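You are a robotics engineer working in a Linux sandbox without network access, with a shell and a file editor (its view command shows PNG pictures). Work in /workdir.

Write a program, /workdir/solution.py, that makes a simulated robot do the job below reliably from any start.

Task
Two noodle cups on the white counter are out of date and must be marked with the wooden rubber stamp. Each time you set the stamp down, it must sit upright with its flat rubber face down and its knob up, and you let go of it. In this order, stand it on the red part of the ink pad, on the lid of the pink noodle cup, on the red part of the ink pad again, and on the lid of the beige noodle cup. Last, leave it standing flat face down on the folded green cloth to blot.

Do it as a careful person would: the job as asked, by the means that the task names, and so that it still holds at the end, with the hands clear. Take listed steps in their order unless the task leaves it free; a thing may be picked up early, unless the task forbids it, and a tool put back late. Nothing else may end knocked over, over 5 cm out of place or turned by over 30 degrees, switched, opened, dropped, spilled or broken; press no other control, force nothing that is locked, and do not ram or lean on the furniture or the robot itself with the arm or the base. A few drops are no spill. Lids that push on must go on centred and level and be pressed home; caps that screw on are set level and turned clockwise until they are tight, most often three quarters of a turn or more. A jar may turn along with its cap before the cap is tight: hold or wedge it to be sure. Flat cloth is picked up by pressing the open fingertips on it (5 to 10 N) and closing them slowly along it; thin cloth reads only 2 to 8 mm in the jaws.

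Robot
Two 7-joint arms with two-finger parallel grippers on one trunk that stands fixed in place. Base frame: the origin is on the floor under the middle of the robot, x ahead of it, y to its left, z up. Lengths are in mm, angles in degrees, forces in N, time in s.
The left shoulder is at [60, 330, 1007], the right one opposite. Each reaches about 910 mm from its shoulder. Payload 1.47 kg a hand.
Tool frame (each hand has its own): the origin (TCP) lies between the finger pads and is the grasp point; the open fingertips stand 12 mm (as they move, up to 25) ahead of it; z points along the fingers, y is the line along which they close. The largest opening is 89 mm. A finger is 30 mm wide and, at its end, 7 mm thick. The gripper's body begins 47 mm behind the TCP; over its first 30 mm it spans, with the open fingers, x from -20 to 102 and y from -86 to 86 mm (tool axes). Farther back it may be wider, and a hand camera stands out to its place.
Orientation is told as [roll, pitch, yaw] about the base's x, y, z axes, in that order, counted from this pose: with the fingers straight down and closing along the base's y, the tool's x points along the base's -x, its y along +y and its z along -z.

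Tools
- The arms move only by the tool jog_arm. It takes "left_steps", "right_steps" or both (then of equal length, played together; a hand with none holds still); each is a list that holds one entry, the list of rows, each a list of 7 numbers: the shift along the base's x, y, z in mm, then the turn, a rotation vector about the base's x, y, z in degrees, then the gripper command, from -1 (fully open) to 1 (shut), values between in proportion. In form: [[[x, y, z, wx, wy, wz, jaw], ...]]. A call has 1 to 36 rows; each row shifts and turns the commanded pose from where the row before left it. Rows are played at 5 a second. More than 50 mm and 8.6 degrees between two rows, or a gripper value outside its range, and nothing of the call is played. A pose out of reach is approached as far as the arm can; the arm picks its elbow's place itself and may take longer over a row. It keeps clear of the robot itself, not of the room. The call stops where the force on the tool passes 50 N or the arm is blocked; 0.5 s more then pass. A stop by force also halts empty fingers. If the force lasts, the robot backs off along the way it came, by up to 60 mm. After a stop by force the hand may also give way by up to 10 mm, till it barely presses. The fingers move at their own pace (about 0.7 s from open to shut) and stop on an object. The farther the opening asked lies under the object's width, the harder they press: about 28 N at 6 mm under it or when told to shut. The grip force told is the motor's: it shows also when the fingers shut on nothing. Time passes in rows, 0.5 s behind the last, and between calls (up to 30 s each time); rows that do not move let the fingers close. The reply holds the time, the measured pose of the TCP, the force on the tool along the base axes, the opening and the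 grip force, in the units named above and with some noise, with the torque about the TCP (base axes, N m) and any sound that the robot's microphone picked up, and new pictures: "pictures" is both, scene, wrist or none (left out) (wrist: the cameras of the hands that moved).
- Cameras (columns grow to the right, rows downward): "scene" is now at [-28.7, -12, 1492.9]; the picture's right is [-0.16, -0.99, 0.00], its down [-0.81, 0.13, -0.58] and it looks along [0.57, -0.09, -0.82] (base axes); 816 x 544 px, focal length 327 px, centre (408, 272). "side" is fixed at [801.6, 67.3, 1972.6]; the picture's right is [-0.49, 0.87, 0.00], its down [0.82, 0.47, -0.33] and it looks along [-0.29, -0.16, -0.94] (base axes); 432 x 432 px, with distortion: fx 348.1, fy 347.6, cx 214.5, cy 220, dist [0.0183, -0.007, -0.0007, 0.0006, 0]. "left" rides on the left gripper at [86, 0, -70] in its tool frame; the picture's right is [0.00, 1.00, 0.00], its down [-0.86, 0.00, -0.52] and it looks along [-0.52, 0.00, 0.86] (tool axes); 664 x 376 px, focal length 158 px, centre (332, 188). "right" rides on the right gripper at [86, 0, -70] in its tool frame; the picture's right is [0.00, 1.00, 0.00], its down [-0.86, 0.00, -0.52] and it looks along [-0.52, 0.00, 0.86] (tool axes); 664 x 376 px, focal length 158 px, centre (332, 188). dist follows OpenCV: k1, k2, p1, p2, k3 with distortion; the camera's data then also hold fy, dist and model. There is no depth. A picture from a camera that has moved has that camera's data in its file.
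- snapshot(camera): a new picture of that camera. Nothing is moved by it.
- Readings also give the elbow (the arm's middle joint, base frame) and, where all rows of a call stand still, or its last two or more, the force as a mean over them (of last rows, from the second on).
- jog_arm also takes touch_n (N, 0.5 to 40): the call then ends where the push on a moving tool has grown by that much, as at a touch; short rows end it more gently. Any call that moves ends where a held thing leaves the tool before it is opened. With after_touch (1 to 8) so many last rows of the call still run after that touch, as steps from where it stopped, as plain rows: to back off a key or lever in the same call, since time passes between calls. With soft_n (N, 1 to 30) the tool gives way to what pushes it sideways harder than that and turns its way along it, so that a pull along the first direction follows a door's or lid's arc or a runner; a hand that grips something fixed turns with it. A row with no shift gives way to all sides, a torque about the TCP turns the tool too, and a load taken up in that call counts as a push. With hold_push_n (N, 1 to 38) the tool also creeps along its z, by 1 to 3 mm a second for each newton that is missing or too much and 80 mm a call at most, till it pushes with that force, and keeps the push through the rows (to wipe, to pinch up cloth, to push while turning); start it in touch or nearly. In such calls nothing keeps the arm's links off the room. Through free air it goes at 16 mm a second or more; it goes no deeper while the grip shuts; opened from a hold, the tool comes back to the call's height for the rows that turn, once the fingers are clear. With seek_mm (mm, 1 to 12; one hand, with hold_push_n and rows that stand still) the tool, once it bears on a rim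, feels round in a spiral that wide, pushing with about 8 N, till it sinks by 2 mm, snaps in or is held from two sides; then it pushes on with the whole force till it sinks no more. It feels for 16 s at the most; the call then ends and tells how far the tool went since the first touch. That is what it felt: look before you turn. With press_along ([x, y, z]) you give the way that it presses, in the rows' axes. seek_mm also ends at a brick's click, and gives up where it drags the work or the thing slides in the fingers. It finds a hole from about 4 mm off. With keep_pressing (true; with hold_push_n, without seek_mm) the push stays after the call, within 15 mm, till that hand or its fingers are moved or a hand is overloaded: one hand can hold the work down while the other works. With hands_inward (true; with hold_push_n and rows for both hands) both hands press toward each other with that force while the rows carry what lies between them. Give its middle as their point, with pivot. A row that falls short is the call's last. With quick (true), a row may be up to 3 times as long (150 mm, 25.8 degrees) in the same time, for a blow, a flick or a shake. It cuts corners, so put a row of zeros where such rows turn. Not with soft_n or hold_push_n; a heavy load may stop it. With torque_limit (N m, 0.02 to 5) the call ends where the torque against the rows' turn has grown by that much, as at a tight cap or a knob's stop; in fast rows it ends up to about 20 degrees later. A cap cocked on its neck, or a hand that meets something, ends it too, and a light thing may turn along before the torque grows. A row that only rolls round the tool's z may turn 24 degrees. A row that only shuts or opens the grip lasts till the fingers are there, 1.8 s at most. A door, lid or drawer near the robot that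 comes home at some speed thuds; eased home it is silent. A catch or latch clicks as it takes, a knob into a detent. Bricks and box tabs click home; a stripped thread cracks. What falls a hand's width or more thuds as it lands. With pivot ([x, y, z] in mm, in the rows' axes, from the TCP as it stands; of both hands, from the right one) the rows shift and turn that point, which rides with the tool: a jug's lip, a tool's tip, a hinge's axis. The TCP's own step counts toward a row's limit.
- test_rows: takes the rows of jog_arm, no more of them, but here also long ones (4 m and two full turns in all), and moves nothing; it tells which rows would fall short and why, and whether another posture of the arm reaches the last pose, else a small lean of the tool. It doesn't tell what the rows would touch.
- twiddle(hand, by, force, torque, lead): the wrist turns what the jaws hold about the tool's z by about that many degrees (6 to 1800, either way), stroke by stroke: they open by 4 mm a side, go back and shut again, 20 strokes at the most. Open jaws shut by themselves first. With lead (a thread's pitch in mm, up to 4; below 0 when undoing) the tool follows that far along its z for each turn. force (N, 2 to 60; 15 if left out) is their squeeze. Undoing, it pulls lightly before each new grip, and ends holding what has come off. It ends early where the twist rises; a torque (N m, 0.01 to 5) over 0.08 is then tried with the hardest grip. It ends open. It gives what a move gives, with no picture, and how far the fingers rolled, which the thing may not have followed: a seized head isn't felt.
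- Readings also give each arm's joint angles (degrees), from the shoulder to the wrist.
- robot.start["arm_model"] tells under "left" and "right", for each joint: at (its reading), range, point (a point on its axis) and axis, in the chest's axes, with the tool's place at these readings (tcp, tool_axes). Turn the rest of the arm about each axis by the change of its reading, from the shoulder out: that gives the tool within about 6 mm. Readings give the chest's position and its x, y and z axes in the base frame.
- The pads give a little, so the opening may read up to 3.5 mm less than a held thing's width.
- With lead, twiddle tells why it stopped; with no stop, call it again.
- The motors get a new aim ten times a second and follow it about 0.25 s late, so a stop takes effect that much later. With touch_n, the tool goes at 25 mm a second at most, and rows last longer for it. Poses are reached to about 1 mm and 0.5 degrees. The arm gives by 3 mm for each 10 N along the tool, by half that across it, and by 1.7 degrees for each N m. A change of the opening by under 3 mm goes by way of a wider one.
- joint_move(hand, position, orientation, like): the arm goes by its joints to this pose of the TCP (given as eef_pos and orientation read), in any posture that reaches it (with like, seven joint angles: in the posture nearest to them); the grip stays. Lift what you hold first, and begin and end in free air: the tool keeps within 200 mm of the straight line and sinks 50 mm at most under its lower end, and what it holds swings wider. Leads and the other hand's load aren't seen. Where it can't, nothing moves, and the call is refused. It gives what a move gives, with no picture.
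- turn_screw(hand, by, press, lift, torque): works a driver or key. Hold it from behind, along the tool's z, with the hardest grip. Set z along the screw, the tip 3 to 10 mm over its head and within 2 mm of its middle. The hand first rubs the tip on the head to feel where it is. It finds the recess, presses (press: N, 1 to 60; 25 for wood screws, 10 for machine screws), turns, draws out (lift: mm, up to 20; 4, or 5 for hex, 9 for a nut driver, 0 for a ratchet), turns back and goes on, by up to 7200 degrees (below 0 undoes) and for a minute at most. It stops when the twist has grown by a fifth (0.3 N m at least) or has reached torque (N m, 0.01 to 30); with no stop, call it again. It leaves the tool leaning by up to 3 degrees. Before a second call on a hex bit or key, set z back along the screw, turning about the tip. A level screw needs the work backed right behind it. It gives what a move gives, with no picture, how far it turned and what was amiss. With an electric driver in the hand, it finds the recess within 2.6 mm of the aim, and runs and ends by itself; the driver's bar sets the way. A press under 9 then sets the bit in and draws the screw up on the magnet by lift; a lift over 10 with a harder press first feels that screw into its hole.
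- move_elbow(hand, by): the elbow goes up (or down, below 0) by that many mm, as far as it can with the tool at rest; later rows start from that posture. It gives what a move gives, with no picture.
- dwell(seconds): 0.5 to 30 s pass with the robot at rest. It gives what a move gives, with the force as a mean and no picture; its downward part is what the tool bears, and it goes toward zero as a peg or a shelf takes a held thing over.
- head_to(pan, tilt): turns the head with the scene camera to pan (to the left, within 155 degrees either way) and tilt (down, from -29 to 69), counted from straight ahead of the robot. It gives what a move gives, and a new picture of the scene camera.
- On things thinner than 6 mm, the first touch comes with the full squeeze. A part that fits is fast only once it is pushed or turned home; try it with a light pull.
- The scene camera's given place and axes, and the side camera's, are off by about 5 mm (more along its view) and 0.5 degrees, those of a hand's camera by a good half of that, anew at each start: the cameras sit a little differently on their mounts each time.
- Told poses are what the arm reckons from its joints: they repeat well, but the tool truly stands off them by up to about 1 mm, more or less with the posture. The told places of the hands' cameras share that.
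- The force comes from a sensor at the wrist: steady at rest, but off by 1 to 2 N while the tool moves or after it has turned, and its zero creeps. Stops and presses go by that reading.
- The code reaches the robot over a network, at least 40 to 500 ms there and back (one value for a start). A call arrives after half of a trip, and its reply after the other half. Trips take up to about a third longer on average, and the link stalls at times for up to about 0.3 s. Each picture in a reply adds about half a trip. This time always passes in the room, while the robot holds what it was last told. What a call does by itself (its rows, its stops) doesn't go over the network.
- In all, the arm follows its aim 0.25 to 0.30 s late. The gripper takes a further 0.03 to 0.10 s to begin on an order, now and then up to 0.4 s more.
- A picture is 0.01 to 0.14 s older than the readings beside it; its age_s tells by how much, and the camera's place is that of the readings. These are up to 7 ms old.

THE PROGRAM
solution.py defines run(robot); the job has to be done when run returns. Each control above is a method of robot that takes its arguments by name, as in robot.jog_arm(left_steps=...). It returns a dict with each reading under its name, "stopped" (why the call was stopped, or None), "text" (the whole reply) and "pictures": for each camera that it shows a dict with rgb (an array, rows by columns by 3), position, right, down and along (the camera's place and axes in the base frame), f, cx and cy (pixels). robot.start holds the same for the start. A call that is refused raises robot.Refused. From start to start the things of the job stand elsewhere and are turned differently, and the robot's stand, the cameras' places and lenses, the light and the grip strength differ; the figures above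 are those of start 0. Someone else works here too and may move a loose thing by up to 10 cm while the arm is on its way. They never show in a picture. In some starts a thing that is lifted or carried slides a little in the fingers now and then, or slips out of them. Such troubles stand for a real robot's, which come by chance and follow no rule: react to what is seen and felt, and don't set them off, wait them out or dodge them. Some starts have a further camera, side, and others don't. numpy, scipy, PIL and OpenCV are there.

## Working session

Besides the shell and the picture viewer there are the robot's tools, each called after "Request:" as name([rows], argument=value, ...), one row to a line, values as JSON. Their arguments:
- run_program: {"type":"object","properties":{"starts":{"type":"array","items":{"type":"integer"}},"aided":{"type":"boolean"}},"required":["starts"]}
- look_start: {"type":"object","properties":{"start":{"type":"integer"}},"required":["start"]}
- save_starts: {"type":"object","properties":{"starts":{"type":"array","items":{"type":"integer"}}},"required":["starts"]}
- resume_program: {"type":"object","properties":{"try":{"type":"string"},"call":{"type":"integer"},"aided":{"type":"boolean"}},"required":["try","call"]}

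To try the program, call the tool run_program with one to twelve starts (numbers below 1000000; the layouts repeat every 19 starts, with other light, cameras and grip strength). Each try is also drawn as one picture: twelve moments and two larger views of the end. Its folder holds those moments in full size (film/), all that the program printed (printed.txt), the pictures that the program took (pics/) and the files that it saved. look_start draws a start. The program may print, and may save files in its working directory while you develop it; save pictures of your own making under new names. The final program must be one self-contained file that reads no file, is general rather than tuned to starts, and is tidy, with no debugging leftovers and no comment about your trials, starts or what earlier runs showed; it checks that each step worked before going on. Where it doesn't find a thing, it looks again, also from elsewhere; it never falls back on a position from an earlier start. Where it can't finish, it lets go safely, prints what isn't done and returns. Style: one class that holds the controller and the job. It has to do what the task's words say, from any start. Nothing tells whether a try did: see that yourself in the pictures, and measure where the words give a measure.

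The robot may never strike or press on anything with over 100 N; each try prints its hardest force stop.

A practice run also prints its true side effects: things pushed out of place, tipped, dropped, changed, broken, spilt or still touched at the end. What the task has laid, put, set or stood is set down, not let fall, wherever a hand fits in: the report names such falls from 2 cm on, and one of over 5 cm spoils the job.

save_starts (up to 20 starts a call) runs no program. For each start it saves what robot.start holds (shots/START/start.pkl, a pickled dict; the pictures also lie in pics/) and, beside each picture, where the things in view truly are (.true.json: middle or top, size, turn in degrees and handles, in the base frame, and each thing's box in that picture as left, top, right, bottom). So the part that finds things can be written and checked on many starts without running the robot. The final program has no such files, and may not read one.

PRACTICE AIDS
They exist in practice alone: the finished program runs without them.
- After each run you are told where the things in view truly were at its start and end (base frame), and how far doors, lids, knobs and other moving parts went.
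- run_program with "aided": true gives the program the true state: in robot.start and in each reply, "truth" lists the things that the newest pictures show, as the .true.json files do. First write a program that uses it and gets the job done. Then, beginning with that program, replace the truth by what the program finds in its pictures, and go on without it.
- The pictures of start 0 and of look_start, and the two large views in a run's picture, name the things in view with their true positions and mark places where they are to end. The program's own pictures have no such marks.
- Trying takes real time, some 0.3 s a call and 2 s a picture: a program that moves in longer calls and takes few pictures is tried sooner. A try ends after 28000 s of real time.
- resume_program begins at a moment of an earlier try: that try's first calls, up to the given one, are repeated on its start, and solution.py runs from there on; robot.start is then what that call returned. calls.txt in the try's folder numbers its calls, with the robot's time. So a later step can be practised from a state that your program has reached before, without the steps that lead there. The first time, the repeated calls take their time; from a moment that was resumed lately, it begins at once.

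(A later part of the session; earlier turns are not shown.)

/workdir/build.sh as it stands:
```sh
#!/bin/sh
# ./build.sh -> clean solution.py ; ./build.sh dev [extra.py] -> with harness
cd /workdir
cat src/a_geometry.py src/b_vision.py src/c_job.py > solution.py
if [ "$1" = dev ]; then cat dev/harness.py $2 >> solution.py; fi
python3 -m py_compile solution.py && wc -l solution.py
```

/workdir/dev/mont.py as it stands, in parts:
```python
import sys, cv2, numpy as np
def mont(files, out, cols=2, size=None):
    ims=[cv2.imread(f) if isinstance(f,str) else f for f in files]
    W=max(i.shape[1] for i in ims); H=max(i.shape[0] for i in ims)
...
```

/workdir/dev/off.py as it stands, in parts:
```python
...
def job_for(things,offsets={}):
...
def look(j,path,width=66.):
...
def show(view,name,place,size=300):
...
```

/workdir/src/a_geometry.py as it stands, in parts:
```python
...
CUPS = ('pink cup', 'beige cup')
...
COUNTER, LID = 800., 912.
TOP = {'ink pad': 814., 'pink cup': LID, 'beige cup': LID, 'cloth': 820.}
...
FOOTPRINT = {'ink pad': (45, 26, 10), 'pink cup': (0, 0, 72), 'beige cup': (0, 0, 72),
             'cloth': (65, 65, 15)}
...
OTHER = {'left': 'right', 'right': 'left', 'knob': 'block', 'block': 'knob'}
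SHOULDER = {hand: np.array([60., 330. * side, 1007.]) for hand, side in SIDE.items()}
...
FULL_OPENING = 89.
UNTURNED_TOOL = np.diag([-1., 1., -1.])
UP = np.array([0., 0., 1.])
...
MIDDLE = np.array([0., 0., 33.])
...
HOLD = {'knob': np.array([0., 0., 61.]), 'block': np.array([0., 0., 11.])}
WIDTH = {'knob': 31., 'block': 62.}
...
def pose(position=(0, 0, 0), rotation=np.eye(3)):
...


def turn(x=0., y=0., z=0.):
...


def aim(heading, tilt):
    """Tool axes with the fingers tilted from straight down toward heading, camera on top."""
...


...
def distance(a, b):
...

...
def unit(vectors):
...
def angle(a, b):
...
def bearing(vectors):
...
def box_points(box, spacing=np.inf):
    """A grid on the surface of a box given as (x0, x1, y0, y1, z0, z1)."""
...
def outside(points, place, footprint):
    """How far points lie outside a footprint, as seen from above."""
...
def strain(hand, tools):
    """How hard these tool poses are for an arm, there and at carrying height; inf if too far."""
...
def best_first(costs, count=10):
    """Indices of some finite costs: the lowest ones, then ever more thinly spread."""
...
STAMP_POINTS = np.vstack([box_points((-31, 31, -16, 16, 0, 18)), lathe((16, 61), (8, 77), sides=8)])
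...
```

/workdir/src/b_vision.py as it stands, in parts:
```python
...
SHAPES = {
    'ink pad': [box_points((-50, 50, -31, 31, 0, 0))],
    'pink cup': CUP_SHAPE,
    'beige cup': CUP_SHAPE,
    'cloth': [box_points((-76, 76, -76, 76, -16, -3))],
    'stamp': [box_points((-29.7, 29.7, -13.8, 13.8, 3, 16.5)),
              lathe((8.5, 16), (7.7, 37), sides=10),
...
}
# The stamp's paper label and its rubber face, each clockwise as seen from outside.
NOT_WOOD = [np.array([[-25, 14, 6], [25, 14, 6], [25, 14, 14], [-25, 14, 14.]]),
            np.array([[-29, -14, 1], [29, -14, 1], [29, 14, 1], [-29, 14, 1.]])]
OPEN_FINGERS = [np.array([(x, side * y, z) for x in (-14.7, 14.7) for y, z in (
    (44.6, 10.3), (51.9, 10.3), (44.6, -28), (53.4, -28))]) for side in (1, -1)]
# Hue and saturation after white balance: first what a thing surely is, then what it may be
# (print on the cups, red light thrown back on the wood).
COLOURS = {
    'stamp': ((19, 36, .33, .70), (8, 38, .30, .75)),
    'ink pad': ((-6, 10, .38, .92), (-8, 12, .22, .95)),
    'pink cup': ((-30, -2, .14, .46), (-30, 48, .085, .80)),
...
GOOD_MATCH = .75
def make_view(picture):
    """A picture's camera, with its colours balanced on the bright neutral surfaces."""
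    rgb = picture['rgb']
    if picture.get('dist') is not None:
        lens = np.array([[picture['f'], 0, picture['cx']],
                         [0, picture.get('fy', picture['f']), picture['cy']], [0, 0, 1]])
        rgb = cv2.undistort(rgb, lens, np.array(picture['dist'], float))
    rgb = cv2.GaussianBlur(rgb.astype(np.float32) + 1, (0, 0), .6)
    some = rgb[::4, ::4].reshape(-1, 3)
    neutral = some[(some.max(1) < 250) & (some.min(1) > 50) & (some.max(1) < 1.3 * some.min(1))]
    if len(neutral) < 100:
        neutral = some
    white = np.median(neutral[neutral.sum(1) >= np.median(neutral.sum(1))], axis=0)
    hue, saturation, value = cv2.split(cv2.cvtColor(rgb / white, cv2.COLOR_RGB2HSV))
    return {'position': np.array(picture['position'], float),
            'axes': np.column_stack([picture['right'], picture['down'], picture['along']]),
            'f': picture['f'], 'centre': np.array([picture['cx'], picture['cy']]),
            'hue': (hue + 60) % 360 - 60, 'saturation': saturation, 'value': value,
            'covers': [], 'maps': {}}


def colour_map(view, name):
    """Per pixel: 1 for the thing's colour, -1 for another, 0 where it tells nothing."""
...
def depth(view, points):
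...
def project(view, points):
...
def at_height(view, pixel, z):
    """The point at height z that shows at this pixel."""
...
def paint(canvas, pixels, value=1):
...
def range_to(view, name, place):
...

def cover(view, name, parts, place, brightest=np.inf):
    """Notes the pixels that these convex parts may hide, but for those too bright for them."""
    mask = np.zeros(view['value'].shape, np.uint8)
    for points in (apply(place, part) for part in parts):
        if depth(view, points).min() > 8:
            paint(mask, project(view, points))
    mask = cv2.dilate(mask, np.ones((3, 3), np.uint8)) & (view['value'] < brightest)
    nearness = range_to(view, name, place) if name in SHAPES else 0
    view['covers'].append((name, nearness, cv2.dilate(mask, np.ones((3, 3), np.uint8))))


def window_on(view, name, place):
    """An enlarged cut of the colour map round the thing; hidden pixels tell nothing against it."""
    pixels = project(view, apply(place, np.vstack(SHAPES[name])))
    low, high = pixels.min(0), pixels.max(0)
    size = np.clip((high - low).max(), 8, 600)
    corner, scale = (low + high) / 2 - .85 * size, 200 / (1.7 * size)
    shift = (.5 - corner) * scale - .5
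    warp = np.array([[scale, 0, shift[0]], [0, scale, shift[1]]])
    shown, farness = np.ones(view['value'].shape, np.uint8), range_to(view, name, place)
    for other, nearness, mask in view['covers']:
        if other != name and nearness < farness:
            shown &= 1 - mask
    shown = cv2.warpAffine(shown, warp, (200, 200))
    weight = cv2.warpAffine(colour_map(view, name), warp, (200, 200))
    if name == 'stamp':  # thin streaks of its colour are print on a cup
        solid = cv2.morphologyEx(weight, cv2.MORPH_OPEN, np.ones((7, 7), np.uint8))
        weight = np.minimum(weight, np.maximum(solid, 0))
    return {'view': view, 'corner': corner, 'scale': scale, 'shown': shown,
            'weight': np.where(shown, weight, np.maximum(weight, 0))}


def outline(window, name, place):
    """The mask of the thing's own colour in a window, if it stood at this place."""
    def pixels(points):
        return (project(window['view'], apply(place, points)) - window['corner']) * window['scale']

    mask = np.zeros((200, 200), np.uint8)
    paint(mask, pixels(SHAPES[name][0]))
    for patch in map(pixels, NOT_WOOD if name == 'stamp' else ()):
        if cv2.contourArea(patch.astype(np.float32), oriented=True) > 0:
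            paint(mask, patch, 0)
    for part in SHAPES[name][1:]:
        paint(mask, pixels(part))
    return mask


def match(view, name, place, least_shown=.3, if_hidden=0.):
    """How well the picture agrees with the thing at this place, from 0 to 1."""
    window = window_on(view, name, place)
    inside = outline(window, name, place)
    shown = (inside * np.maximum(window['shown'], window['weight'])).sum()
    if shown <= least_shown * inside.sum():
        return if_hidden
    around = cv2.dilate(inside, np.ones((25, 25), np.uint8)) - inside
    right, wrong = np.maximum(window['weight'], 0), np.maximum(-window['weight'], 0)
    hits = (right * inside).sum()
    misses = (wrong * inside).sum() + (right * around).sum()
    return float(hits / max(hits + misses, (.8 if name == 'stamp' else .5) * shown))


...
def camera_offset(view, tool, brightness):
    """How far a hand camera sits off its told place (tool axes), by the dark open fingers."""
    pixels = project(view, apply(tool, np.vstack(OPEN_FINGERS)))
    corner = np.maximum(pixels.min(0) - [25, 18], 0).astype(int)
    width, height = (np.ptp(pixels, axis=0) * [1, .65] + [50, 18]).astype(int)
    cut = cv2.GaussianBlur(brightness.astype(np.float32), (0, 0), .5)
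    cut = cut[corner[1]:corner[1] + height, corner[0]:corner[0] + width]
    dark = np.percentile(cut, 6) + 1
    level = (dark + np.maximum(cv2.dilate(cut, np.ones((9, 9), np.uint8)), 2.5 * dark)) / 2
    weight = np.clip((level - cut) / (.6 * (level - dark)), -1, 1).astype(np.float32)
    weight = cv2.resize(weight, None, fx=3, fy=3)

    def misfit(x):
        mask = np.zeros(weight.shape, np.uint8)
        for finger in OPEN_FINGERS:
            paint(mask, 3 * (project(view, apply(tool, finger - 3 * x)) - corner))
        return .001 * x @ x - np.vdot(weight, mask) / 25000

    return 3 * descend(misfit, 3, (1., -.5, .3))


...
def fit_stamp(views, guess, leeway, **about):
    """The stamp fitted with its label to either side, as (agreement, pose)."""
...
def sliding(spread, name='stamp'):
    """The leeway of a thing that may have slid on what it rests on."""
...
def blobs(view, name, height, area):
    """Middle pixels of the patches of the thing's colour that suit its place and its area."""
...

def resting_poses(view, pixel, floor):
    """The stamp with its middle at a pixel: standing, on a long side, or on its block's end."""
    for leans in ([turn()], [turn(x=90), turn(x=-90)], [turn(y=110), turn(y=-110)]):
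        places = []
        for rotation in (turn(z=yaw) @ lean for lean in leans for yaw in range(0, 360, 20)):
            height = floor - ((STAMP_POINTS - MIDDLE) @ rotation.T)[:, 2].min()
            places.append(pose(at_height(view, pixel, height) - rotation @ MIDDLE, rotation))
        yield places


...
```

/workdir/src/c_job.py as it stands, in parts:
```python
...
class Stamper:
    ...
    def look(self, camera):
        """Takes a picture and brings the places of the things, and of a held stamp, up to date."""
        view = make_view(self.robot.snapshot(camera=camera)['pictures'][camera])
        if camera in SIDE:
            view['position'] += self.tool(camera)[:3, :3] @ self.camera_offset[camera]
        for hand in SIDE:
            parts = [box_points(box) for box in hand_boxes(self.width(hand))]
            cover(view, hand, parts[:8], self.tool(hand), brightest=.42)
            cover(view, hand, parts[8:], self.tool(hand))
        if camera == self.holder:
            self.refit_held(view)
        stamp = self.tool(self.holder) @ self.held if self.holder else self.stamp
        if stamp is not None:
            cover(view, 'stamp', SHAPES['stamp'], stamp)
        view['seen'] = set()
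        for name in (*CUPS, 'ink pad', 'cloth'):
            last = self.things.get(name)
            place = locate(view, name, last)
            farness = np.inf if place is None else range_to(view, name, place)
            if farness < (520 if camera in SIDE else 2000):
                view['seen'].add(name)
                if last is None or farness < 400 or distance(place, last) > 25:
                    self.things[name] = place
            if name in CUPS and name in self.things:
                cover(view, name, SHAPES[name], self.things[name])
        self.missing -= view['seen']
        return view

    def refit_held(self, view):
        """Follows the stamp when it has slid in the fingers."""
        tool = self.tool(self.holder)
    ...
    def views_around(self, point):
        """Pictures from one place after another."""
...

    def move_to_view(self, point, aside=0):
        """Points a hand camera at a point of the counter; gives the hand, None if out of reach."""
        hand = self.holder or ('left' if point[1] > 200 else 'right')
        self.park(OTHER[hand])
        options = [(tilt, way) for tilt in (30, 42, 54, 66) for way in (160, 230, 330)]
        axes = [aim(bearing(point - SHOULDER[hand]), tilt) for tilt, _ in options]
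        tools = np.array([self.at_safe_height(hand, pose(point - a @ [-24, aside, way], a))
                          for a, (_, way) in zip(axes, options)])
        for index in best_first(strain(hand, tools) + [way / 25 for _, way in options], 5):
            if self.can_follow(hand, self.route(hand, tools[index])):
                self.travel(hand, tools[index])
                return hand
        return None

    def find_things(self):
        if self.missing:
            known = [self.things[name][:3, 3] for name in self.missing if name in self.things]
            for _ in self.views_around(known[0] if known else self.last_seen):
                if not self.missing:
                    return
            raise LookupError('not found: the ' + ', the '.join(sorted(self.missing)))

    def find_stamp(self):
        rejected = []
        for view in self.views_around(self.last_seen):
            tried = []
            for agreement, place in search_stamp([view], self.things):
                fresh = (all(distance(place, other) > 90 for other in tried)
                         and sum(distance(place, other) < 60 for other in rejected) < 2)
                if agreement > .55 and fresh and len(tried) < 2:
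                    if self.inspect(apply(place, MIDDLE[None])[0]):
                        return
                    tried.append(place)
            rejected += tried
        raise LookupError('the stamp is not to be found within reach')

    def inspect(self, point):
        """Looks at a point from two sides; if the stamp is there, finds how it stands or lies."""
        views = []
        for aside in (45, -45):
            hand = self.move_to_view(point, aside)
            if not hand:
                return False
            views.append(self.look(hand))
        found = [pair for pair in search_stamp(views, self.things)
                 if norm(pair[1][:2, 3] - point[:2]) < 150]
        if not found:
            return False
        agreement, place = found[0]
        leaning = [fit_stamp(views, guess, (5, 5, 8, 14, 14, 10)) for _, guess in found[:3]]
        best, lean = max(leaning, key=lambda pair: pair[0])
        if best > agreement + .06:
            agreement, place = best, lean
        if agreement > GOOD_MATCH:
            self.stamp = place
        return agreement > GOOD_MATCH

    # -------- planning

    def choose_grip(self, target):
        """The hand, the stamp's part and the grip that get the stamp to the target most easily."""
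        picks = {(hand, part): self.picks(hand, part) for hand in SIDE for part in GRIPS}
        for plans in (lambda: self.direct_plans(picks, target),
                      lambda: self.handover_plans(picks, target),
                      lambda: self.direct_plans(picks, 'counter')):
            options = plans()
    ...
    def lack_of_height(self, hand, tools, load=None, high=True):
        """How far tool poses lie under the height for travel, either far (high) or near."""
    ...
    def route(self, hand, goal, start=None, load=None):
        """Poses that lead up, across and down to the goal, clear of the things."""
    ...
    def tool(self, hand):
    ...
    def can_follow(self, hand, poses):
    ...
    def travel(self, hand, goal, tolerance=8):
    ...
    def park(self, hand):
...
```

View /workdir/my/m.png

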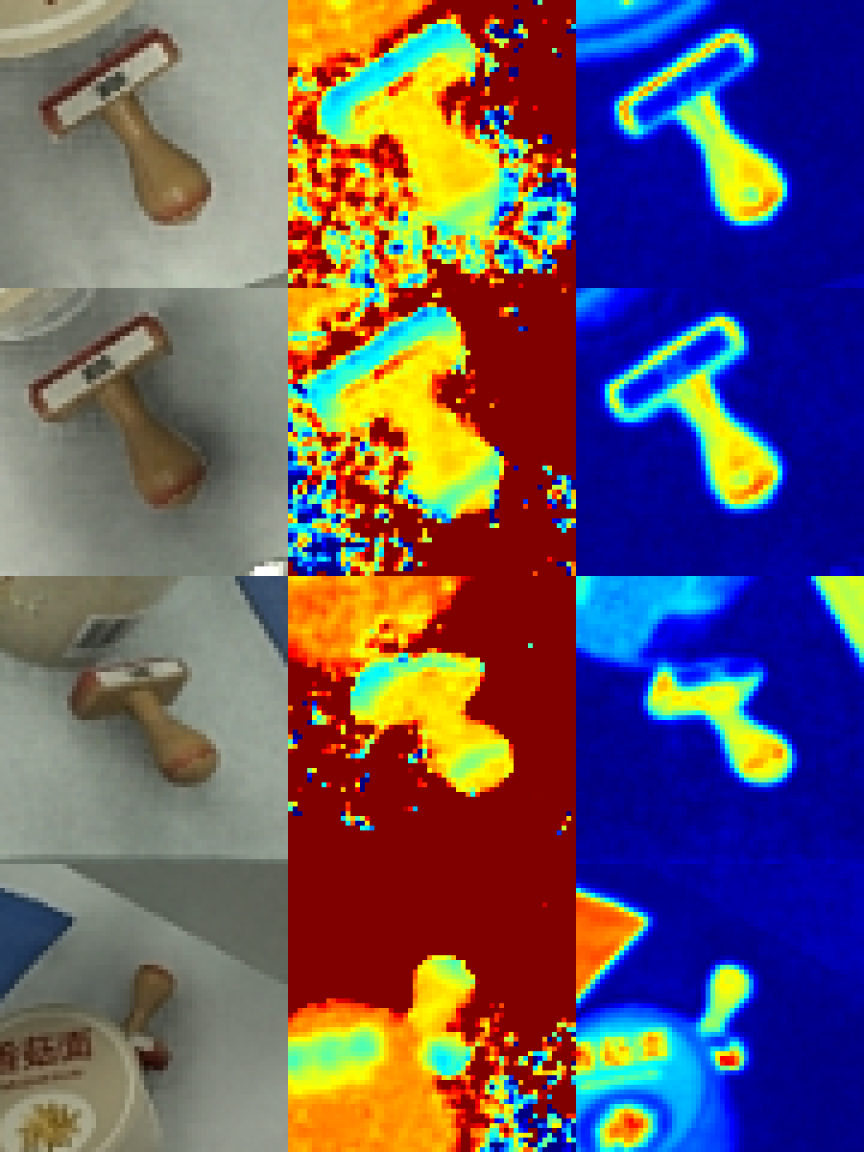

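```bash
cd /workdir; cp -r src my/src_011; python3 - <<'E'
def sub(s,a,b):
    assert s.count(a)==1,(s.count(a),a); return s.replace(a,b)
p='src/b_vision.py'; s=open(p).read()
s=sub(s,'box_points((-29.7, 29.7, -13.8, 13.8, 3, 16.5))','box_points((-29.7, 29.7, -14.3, 14.3, 1, 16.5))')
s=sub(s,'''# The stamp's paper label and its rubber face, each clockwise as seen from outside.
NOT_WOOD = [np.array([[-25, 14, 6], [25, 14, 6], [25, 14, 14], [-25, 14, 14.]]),
            np.array([[-29, -14, 1], [29, -14, 1], [29, 14, 1], [-29, 14, 1.]])]
''','''# The corners of the stamp's paper label, clockwise as seen from outside.
LABEL = np.array([[-25, 15, 6], [25, 15, 6], [25, 15, 15], [-25, 15, 15.]])
''')
s=sub(s,'''# (print on the cups, red light thrown back on the wood).
''','''# (print on the cups, red light thrown back on the wood). Before a plain background the
# stamp's red rubber and its thin edges count too.
''')
s=sub(s,'''    'ink pad': ((-6''','''    'whole stamp': ((-4, 38, .26, .78), (-12, 42, .19, .85)),
    'ink pad': ((-6''')
s=sub(s,"""'covers': [], 'maps': {}}""","""'plain': np.zeros(value.shape, np.uint8), 'covers': [], 'maps': {}}""")
s=sub(s,'''def cover(view, name, parts, place, brightest=np.inf):
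    """Notes the pixels that these convex parts may hide, but for those too bright for them."""
    mask = np.zeros(view['value'].shape, np.uint8)
    for points in (apply(place, part) for part in parts):
        if depth(view, points).min() > 8:
            paint(mask, project(view, points))
    mask = cv2.dilate(mask, np.ones((3, 3), np.uint8)) & (view['value'] < brightest)
    nearness = range_to(view, name, place) if name in SHAPES else 0
    view['covers'].append((name, nearness, cv2.dilate(mask, np.ones((3, 3), np.uint8))))
''','''def grown(mask, pixels):
    return cv2.dilate(mask, np.ones((2 * pixels + 1,) * 2, np.uint8))


def silhouette(view, parts, place):
    mask = np.zeros(view['value'].shape, np.uint8)
    for points in (apply(place, part) for part in parts):
        if depth(view, points).min() > 8:
            paint(mask, project(view, points))
    return mask


def cover(view, name, parts, place, brightest=np.inf):
    """Notes the pixels that these convex parts may hide, but for those too bright for them."""
    mask = grown(silhouette(view, parts, place), 1) & (view['value'] < brightest)
    nearness = range_to(view, name, place) if name in SHAPES else 0
    view['covers'].append((name, nearness, grown(mask, 1)))
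''')
s=sub(s,'''    shown = cv2.warpAffine(shown, warp, (200, 200))
    weight = cv2.warpAffine(colour_map(view, name), warp, (200, 200))
    if name == 'stamp':  # thin streaks of its colour are print on a cup
        solid = cv2.morphologyEx(weight, cv2.MORPH_OPEN, np.ones((7, 7), np.uint8))
        weight = np.minimum(weight, np.maximum(solid, 0))
''','''    shown, weight = cut(shown), cut(colour_map(view, name))
    if name == 'stamp':  # thin streaks of its colour are print on a cup
        solid = cv2.morphologyEx(weight, cv2.MORPH_OPEN, np.ones((7, 7), np.uint8))
        weight = np.where(cut(view['plain']), cut(colour_map(view, 'whole stamp')),
                          np.minimum(weight, np.maximum(solid, 0)))
''')
s=sub(s,'''tell nothing against it."""
''','''tell nothing against it."""
    def cut(image):
        return cv2.warpAffine(image, np.c_[scale * np.eye(2), shift], (200, 200))

''')
s=sub(s,'''    warp = np.array([[scale, 0, shift[0]], [0, scale, shift[1]]])
''','')
s=sub(s,'''    for patch in map(pixels, NOT_WOOD if name == 'stamp' else ()):
        if cv2.contourArea(patch.astype(np.float32), oriented=True) > 0:
            paint(mask, patch, 0)
''','''    if name == 'stamp' and cv2.contourArea(pixels(LABEL).astype(np.float32), oriented=True) > 0:
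        paint(mask, pixels(LABEL), 0)
''')
s=sub(s,"cv2.dilate(inside, np.ones((25, 25), np.uint8)) - inside","grown(inside, 12) - inside")
s=sub(s,"cv2.dilate(cut, np.ones((9, 9), np.uint8))","grown(cut, 4)")
i=s.index('def resting_poses')
s=s[:i]+'''def resting_pose(view, pixel, floor, lean):
    """The stamp, leaning so, turned and slid on the floor to cover the colour near a pixel."""
    def placed(pixel, yaw):
        rotation = turn(z=yaw) @ lean
        return pose(at_height(view, pixel, height) - rotation @ MIDDLE, rotation)

    height = floor - ((STAMP_POINTS - MIDDLE) @ lean.T)[:, 2].min()
    window, best = window_on(view, 'stamp', placed(pixel, 45)), (-np.inf, None)
    weight = np.pad(window['weight'], 30)[::2, ::2].astype(np.float32)
    for yaw in range(0, 360, 15):
        mask = outline(window, 'stamp', placed(pixel, yaw))[::2, ::2].astype(np.float32)
        _, gain, _, at = cv2.minMaxLoc(cv2.matchTemplate(weight, mask, cv2.TM_CCORR))
        if gain > best[0]:
            best = gain, placed(pixel + (2 * np.array(at) - 30) / window['scale'], yaw)
    return best[1]


def search_stamp(views, things, near, radius=np.inf):
    """Likely poses of the stamp at rest on the counter or on a thing, with their agreement."""
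    view, found = views[0], []
    for name, floor in [(None, COUNTER)] + [(name, TOP[name]) for name in things]:
        for pixel in blobs(view, 'stamp', floor + 25, 2200):
            point = at_height(view, pixel, floor + 25)
            off = {other: outside(point, things[other], FOOTPRINT[other]) for other in things}
            buried = any(off[other] < -22 and TOP[other] > floor for other in things)
            if buried or off.get(name, 0) > 10 or norm((point - near)[:2]) > radius:
                continue
            for lean in LEANS:
                guess = resting_pose(view, pixel, floor, lean)
                if match(view, 'stamp', guess) > .3:
                    found.append(fit_stamp(views, guess, sliding(6)))
    return sorted(found, key=lambda pair: -pair[0])


def stamp_near(views, things, point):
    """The stamp's best pose near a point, as (agreement, pose); it may lean on something."""
    found = search_stamp(views, things, point, 150)
    leaning = [fit_stamp(views, guess, (5, 5, 8, 14, 14, 10)) for _, guess in found[:3]]
    found += [(agreement - .06, place) for agreement, place in leaning]
    return max(found, key=lambda pair: pair[0], default=(0, None))


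'''
s=sub(s,'''OPEN_FINGERS =''','''# At rest it stands, lies on a long side, or lies on the end of its block and on its knob.
LEANS = (turn(), turn(x=90), turn(x=-90), turn(y=110))
OPEN_FINGERS =''')
open(p,'w').write(s)

p='src/a_geometry.py'; s=open(p).read()
s=sub(s,'''UNTURNED_TOOL =''','''HAND_CAMERA = np.array([86., 0., -70.])
UNTURNED_TOOL =''')
open(p,'w').write(s)

p='src/c_job.py'; s=open(p).read()
s=sub(s,'''        self.missing -= view['seen']
''','''        self.missing -= view['seen']
        view['plain'] += 1
        for name in set(self.things) - {'cloth'}:
            view['plain'] &= 1 - grown(silhouette(view, SHAPES[name], self.things[name]), 5)
''')
i=s.index('    def move_to_view'); j=s.index('    def find_things')
s=s[:i]+'''    def move_to_view(self, point, close=False, earlier=()):
        """Points a hand camera at a point from a new side; gives the hand, None if none can."""
        hand = self.holder or ('left' if point[1] > 200 else 'right')
        self.park(OTHER[hand])
        tools = np.array([pose(point, aim(bearing(point - SHOULDER[hand]), tilt))
                          @ pose((24, aside, -way)) for tilt in (18, 30, 42, 54, 66)
                          for aside in (0, 50, -50) for way in (100, 140, 190, 240, 300, 370)])
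        cameras = apply(tools, HAND_CAMERA[None])[:, 0]
        costs = strain(hand, tools) + norm(cameras - point, axis=1) / 25
        costs[self.lack_of_height(hand, tools, high=not close) > 0] = np.inf
        for view in earlier:
            costs[angle(cameras - point, view['position'] - point) < 15] = np.inf
        sights = point + (cameras - point) * (LID - point[2]) / (cameras[:, 2:] - point[2])
        for cup in set(CUPS) & set(self.things) if point[2] < LID else ():
            costs += np.maximum(30 - outside(sights, self.things[cup], FOOTPRINT[cup]), 0) / 5
        for index in best_first(costs, 7):
            if self.can_follow(hand, self.route(hand, tools[index])):
                self.travel(hand, tools[index])
                return hand
        return None

'''+s[j:]
i=s.index('    def find_stamp'); j=s.index('    # -------- planning')
s=s[:i]+'''    def find_stamp(self):
        """Inspects what looks like the stamp in one picture after another, nearer things first."""
        rejected = []
        for view in self.views_around(self.last_seen):
            found, tried = search_stamp([view], self.things, self.last_seen), []
            found.sort(key=lambda pair: distance(pair[1], pose(self.last_seen)) / 1500 - pair[0])
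            for agreement, place in found:
                fresh = (all(distance(place, other) > 90 for other in tried)
                         and sum(distance(place, other) < 60 for other in rejected) < 2)
                if agreement > .55 and fresh and len(tried) < 2:
                    if self.inspect(place):
                        return
                    tried.append(place)
            rejected += tried
        raise LookupError('the stamp is not to be found within reach')

    def inspect(self, place):
        """Looks at a place from two sides, then closer if in doubt; tells if the stamp is there."""
        agreement = 0
        for close in (False, True):
            point, views = apply(place, MIDDLE[None])[0], []
            for _ in range(2):
                hand = self.move_to_view(point, close, views)
                views += [self.look(hand)] if hand else []
            if views:
                agreement, place = stamp_near(views, self.things, point)
            if agreement < .5 or (agreement > .82 and angle(place[:3, 2], UP) < 1):
                break
            self.stamp = place
        self.stamp = place if agreement > GOOD_MATCH else None
        return self.stamp is not None

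'''+s[j:]
open(p,'w').write(s)
E
cat > dev/o1.py <<'E'
exec(open('/workdir/dev/off.py').read())
import time
T={'ink pad':pose((673,-124,814),turn(z=-50)),'pink cup':pose((730,70,912)),'beige cup':pose((651,-489,912)),'cloth':pose((593,312,820),turn(z=146))}
j=job_for(T,{'right':[2.2,.7,-3.6]})
D='/workdir/runs/011_start0/pics/'; ims=[]
for fs in (('119_right.png','123_right.png'),('116_right.png',),('126_scene.png',),('140_side.png',),('144_right.png','147_right.png'),('006_scene.png',)):
  vs=[look(j,D+f) for f in fs]; t=time.time()
  f=search_stamp(vs,j.things,np.array([600,-400,800])); print(fs,time.time()-t)
  for a,p in f[:4]:
    print('  ',round(a,2),np.round(apply(p,MIDDLE[None])[0]),round(angle(p[:3,2],UP))); ims+=[show(vs[0],'stamp',p)]
mont(ims,'/workdir/my/m.png',4)
E
python3 dev/o1.py
```

```text
('119_right.png', '123_right.png') 0.8165791034698486
   0.96 [ 554. -513.  816.] 90
   0.95 [ 554. -513.  816.] 90
   0.66 [ 543. -514.  833.] 0
   0.62 [ 550. -512.  825.] 110
('116_right.png',) 0.5820291042327881
   0.98 [ 554. -512.  816.] 90
   0.97 [ 554. -512.  816.] 90
   0.85 [ 554. -512.  825.] 110
   0.82 [ 548. -513.  833.] 0
('126_scene.png',) 1.0104918479919434
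   0.96 [ 722. -594.  825.] 110
   0.95 [ 731. -597.  816.] 90
   0.88 [ 550. -520.  816.] 90
   0.88 [ 550. -519.  816.] 90
('140_side.png',) 1.4388060569763184
   0.89 [ 622. -566.  833.] 0
   0.87 [ 556. -516.  816.] 90
   0.87 [ 556. -516.  816.] 90
   0.85 [ 554. -511.  825.] 110
('144_right.png', '147_right.png') 0.7974941730499268
   0.88 [ 554. -513.  816.] 90
   0.86 [ 554. -513.  816.] 90
   0.63 [ 542. -517.  833.] 0
   0.59 [ 551. -516.  825.] 110
('006_scene.png',) 0.8052682876586914
   0.98 [ 720. -593.  825.] 110
   0.96 [ 736. -608.  816.] 90
   0.91 [491.  12. 833.] 0
   0.77 [512.  14. 816.] 90
```

View /workdir/my/m.png

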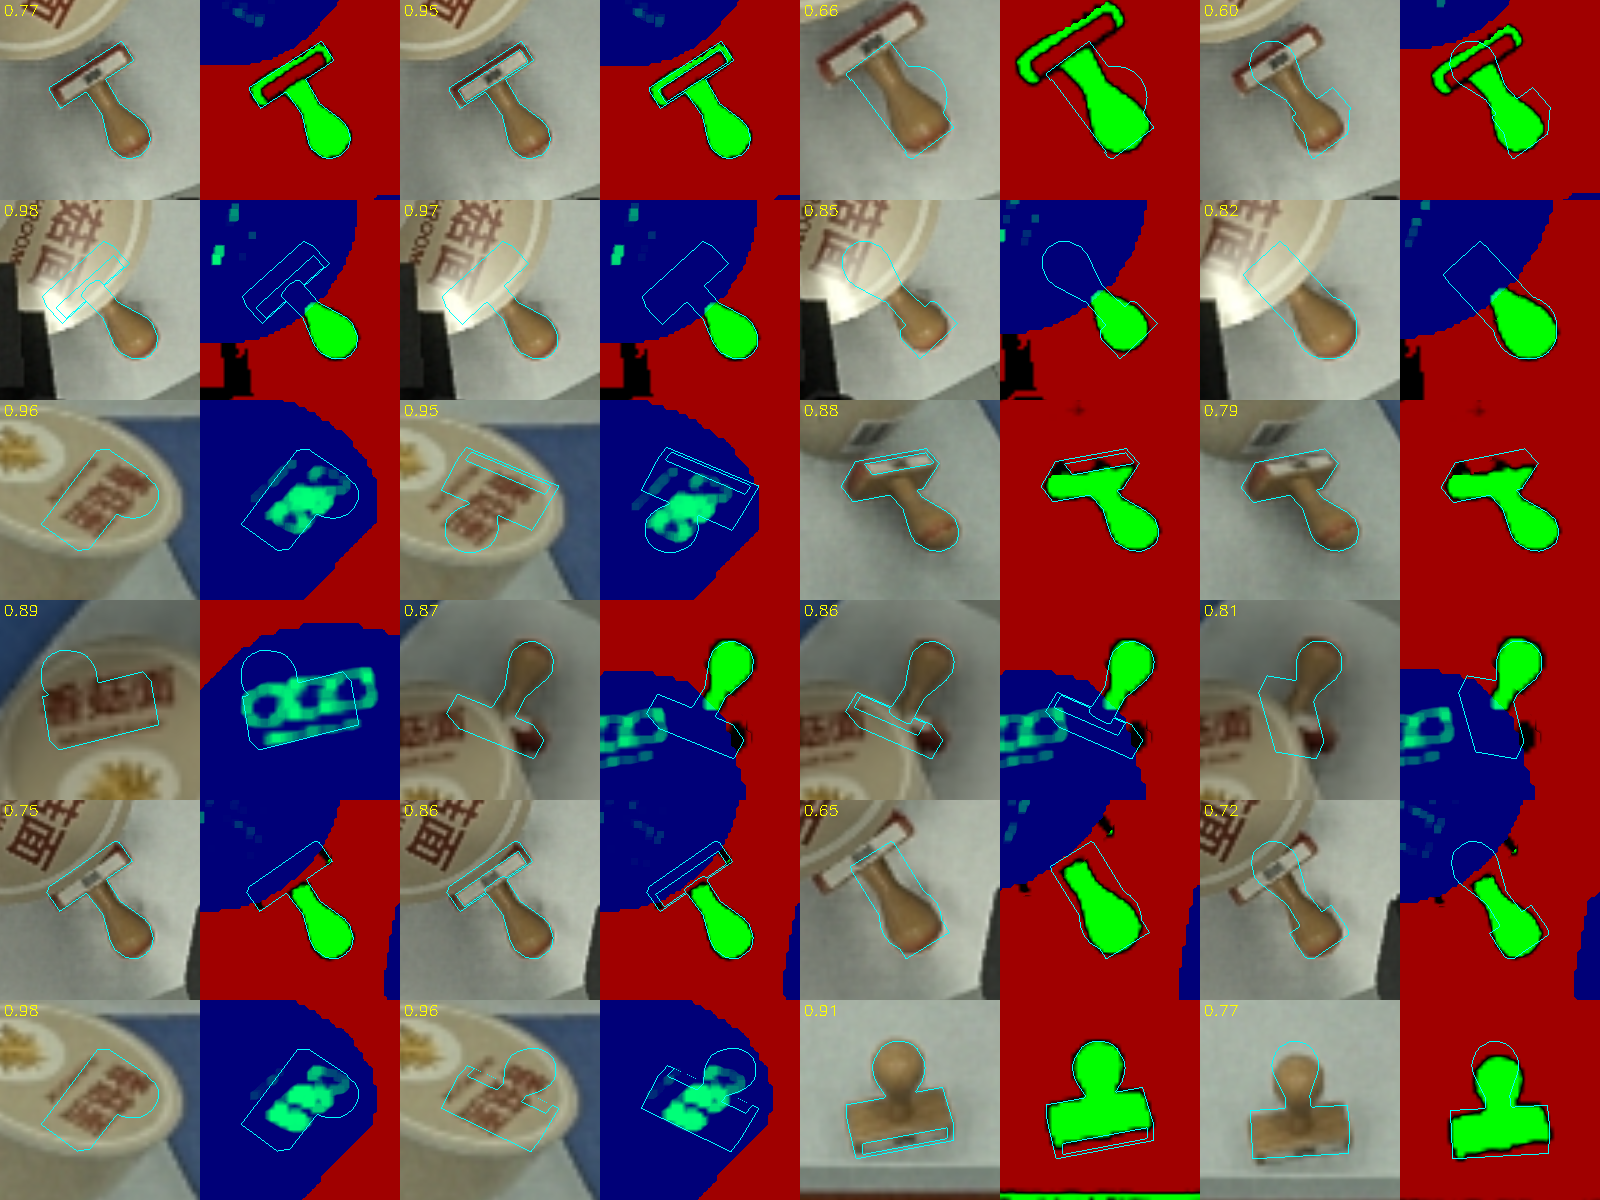

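```bash
cd /workdir; python3 - <<'E'
def sub(s,a,b):
    assert s.count(a)==1,(s.count(a),a); return s.replace(a,b)
p='src/b_vision.py'; s=open(p).read()
s=sub(s,'''    shown, farness = np.ones(view['value'].shape, np.uint8), range_to(view, name, place)
    for other, nearness, mask in view['covers']:
        if other != name and nearness < farness:
            shown &= 1 - mask
    shown, weight = cut(shown), cut(colour_map(view, name))
''','''    weight = cut(colour_map(view, name))
''')
s=sub(s,'''    return {'view': view, 'corner': corner, 'scale': scale, 'shown': shown,
            'weight': np.where(shown, weight, np.maximum(weight, 0))}
''','''    shown, farness = cut(np.ones_like(view['plain'])), range_to(view, name, place)
    for other, nearness, mask in view['covers']:
        if other != name and nearness < farness:
            hidden = cut(mask) > 0
            shown[hidden] = 0
            weight[hidden] = 0 if other in CUPS else np.maximum(weight[hidden], 0)
    return {'view': view, 'corner': corner, 'scale': scale, 'shown': shown, 'weight': weight}
''')
open(p,'w').write(s)
E
python3 dev/o1.py
cat > dev/x_drop.py <<'E'
# practice drill: drops are injected on carries; every look is logged with the truth
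import os as _os
def _true_pose(t):
    c = np.array(t['centre']); z = unit(np.array(t['handles'][0]) - c); best = None
    if t['tilt'] < 2: return pose(c - [0, 0, 39], turn(z=t['yaw']))
    u = unit(np.cross(z, UP + [1e-3, 0, 0])); v = np.cross(z, u)
    for a in np.radians(np.arange(0, 360, 3)):
        x = u * np.cos(a) + v * np.sin(a); R = np.column_stack([x, np.cross(z, x), z]); P = pose(c - 39 * z, R)
        zs = apply(P, STAMP_POINTS)[:, 2]
        e = abs(zs.min() - t['foot_top_z'][0]) + abs(zs.max() - t['foot_top_z'][1]) + .3 * abs((bearing(x) - t['yaw'] + 180) % 360 - 180)
        if best is None or e < best[0]: best = e, P
    return best[1]
def _setup(job, px, DROPS=6):
    rng = np.random.default_rng(int(abs(job.readings['right_eef_pos'][0]) * 10) + SEED)
    st = {'n': 0, 'armed': False}; log = []
    def hook(name, kw):
        if name != 'jog_arm' or not job.holder or not st['armed'] or 'touch_n' in kw: return
        key = job.holder + '_steps'
        if key not in kw: return
        rows = kw[key][0]
        for i in range(len(rows) - 1):
            st['left'] -= 1
            if st['left'] <= 0:
                jaw = 1 - 2 * (WIDTH[job.part] + 12) / 89
                rows = rows[:i] + [r[:6] + [jaw] for r in (rows[i:i + 2])] + [[0] * 6 + [jaw]] + [[0] * 6 + [1]] * 4
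                st['armed'] = False; st['n'] += 1; st['gap'] = 1
                print(f'DROP {st["n"]} near', np.round(job.tool(job.holder)[:3, 3] + np.sum(rows, 0)[:3]), 'call', px.n)
                return {key: [rows]}
    px.hook = hook
    th = job.take_hold
    def take_hold(hand, part, stamp):
        th(hand, part, stamp)
        if stamp[2, 2] > .95 and st['n'] < DROPS and not st['armed']:
            st['armed'] = True; st['left'] = rng.integers(3, 26)
    job.take_hold = take_hold
    lk = job.look
    def look(camera):
        keep = {}
        snap = px.r.snapshot
        class R:
            def __getattr__(s, n): return getattr(px, n)
            def snapshot(s, camera):
                r = px.snapshot(camera=camera); keep.update(r['pictures'][camera]); return r
        before = dict(things=dict(job.things), stamp=job.stamp, holder=job.holder, part=job.part, held=job.held, offs=dict(job.camera_offset),
                      readings={k: v for k, v in job.readings.items() if k not in ('pictures', 'text', 'truth')})
        job.robot = R(); v = lk(camera); job.robot = px
        keep['rgb'] = cv2.imencode('.png', keep['rgb'])[1]
        log.append(dict(before, n=px.n, camera=camera, pic=keep, truth=dict(px.truth), by=[f.name for f in _tb.extract_stack()][-6:]))
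        return v
    job.look = look
    fs = job.find_stamp
    def find_stamp():
        try: fs()
        except LookupError:
            t = px.truth['rubber stamp']; print('MISSED', t['centre'], t['tilt'], px.n)
            if t['centre'][2] < 790: raise
            job.stamp = _true_pose(t); return
        t = px.truth['rubber stamp']; P = _true_pose(t)
        print('FOUND', t['centre'], 'tilt', t['tilt'], t['foot_top_z'], 'knob err', np.round(apply(job.stamp, HOLD['knob'][None])[0] - t['handles'][0]), 'axis err', round(angle(P[:3, 2], job.stamp[:3, 2])), 'est tilt', round(angle(job.stamp[:3, 2], UP)))
    job.find_stamp = find_stamp
    rn = job.run
    def run():
        try: rn()
        finally: _pickle.dump(log, open('looks.pkl', 'wb'))
    job.run = run
SEED = 0
E
./build.sh dev dev/x_drop.py
```

```text
('119_right.png', '123_right.png') 0.9098324775695801
   0.96 [ 554. -513.  816.] 90
   0.95 [ 554. -513.  816.] 90
   0.66 [ 543. -514.  833.] 0
   0.62 [ 550. -512.  825.] 110
('116_right.png',) 0.5266914367675781
   0.98 [ 554. -512.  816.] 90
   0.98 [ 554. -512.  816.] 90
   0.85 [ 554. -512.  825.] 110
   0.82 [ 548. -513.  833.] 0
('126_scene.png',) 0.7469346523284912
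   0.88 [ 550. -520.  816.] 90
   0.88 [ 550. -519.  816.] 90
   0.69 [ 542. -513.  825.] 110
   0.55 [537. 497. 825.] 110
('140_side.png',) 1.037123203277588
   0.91 [ 555. -516.  816.] 90
   0.91 [ 555. -516.  816.] 90
   0.85 [ 554. -511.  825.] 110
   0.74 [776. 556. 833.] 0
('144_right.png', '147_right.png') 0.7249155044555664
   0.88 [ 554. -513.  816.] 90
   0.86 [ 554. -513.  816.] 90
   0.63 [ 542. -517.  833.] 0
   0.59 [ 551. -516.  825.] 110
('006_scene.png',) 0.9308090209960938
   0.91 [491.  12. 833.] 0
   0.77 [512.  14. 816.] 90
   0.77 [513.  13. 816.] 90
   0.67 [514.  12. 825.] 110
1294 solution.py
```

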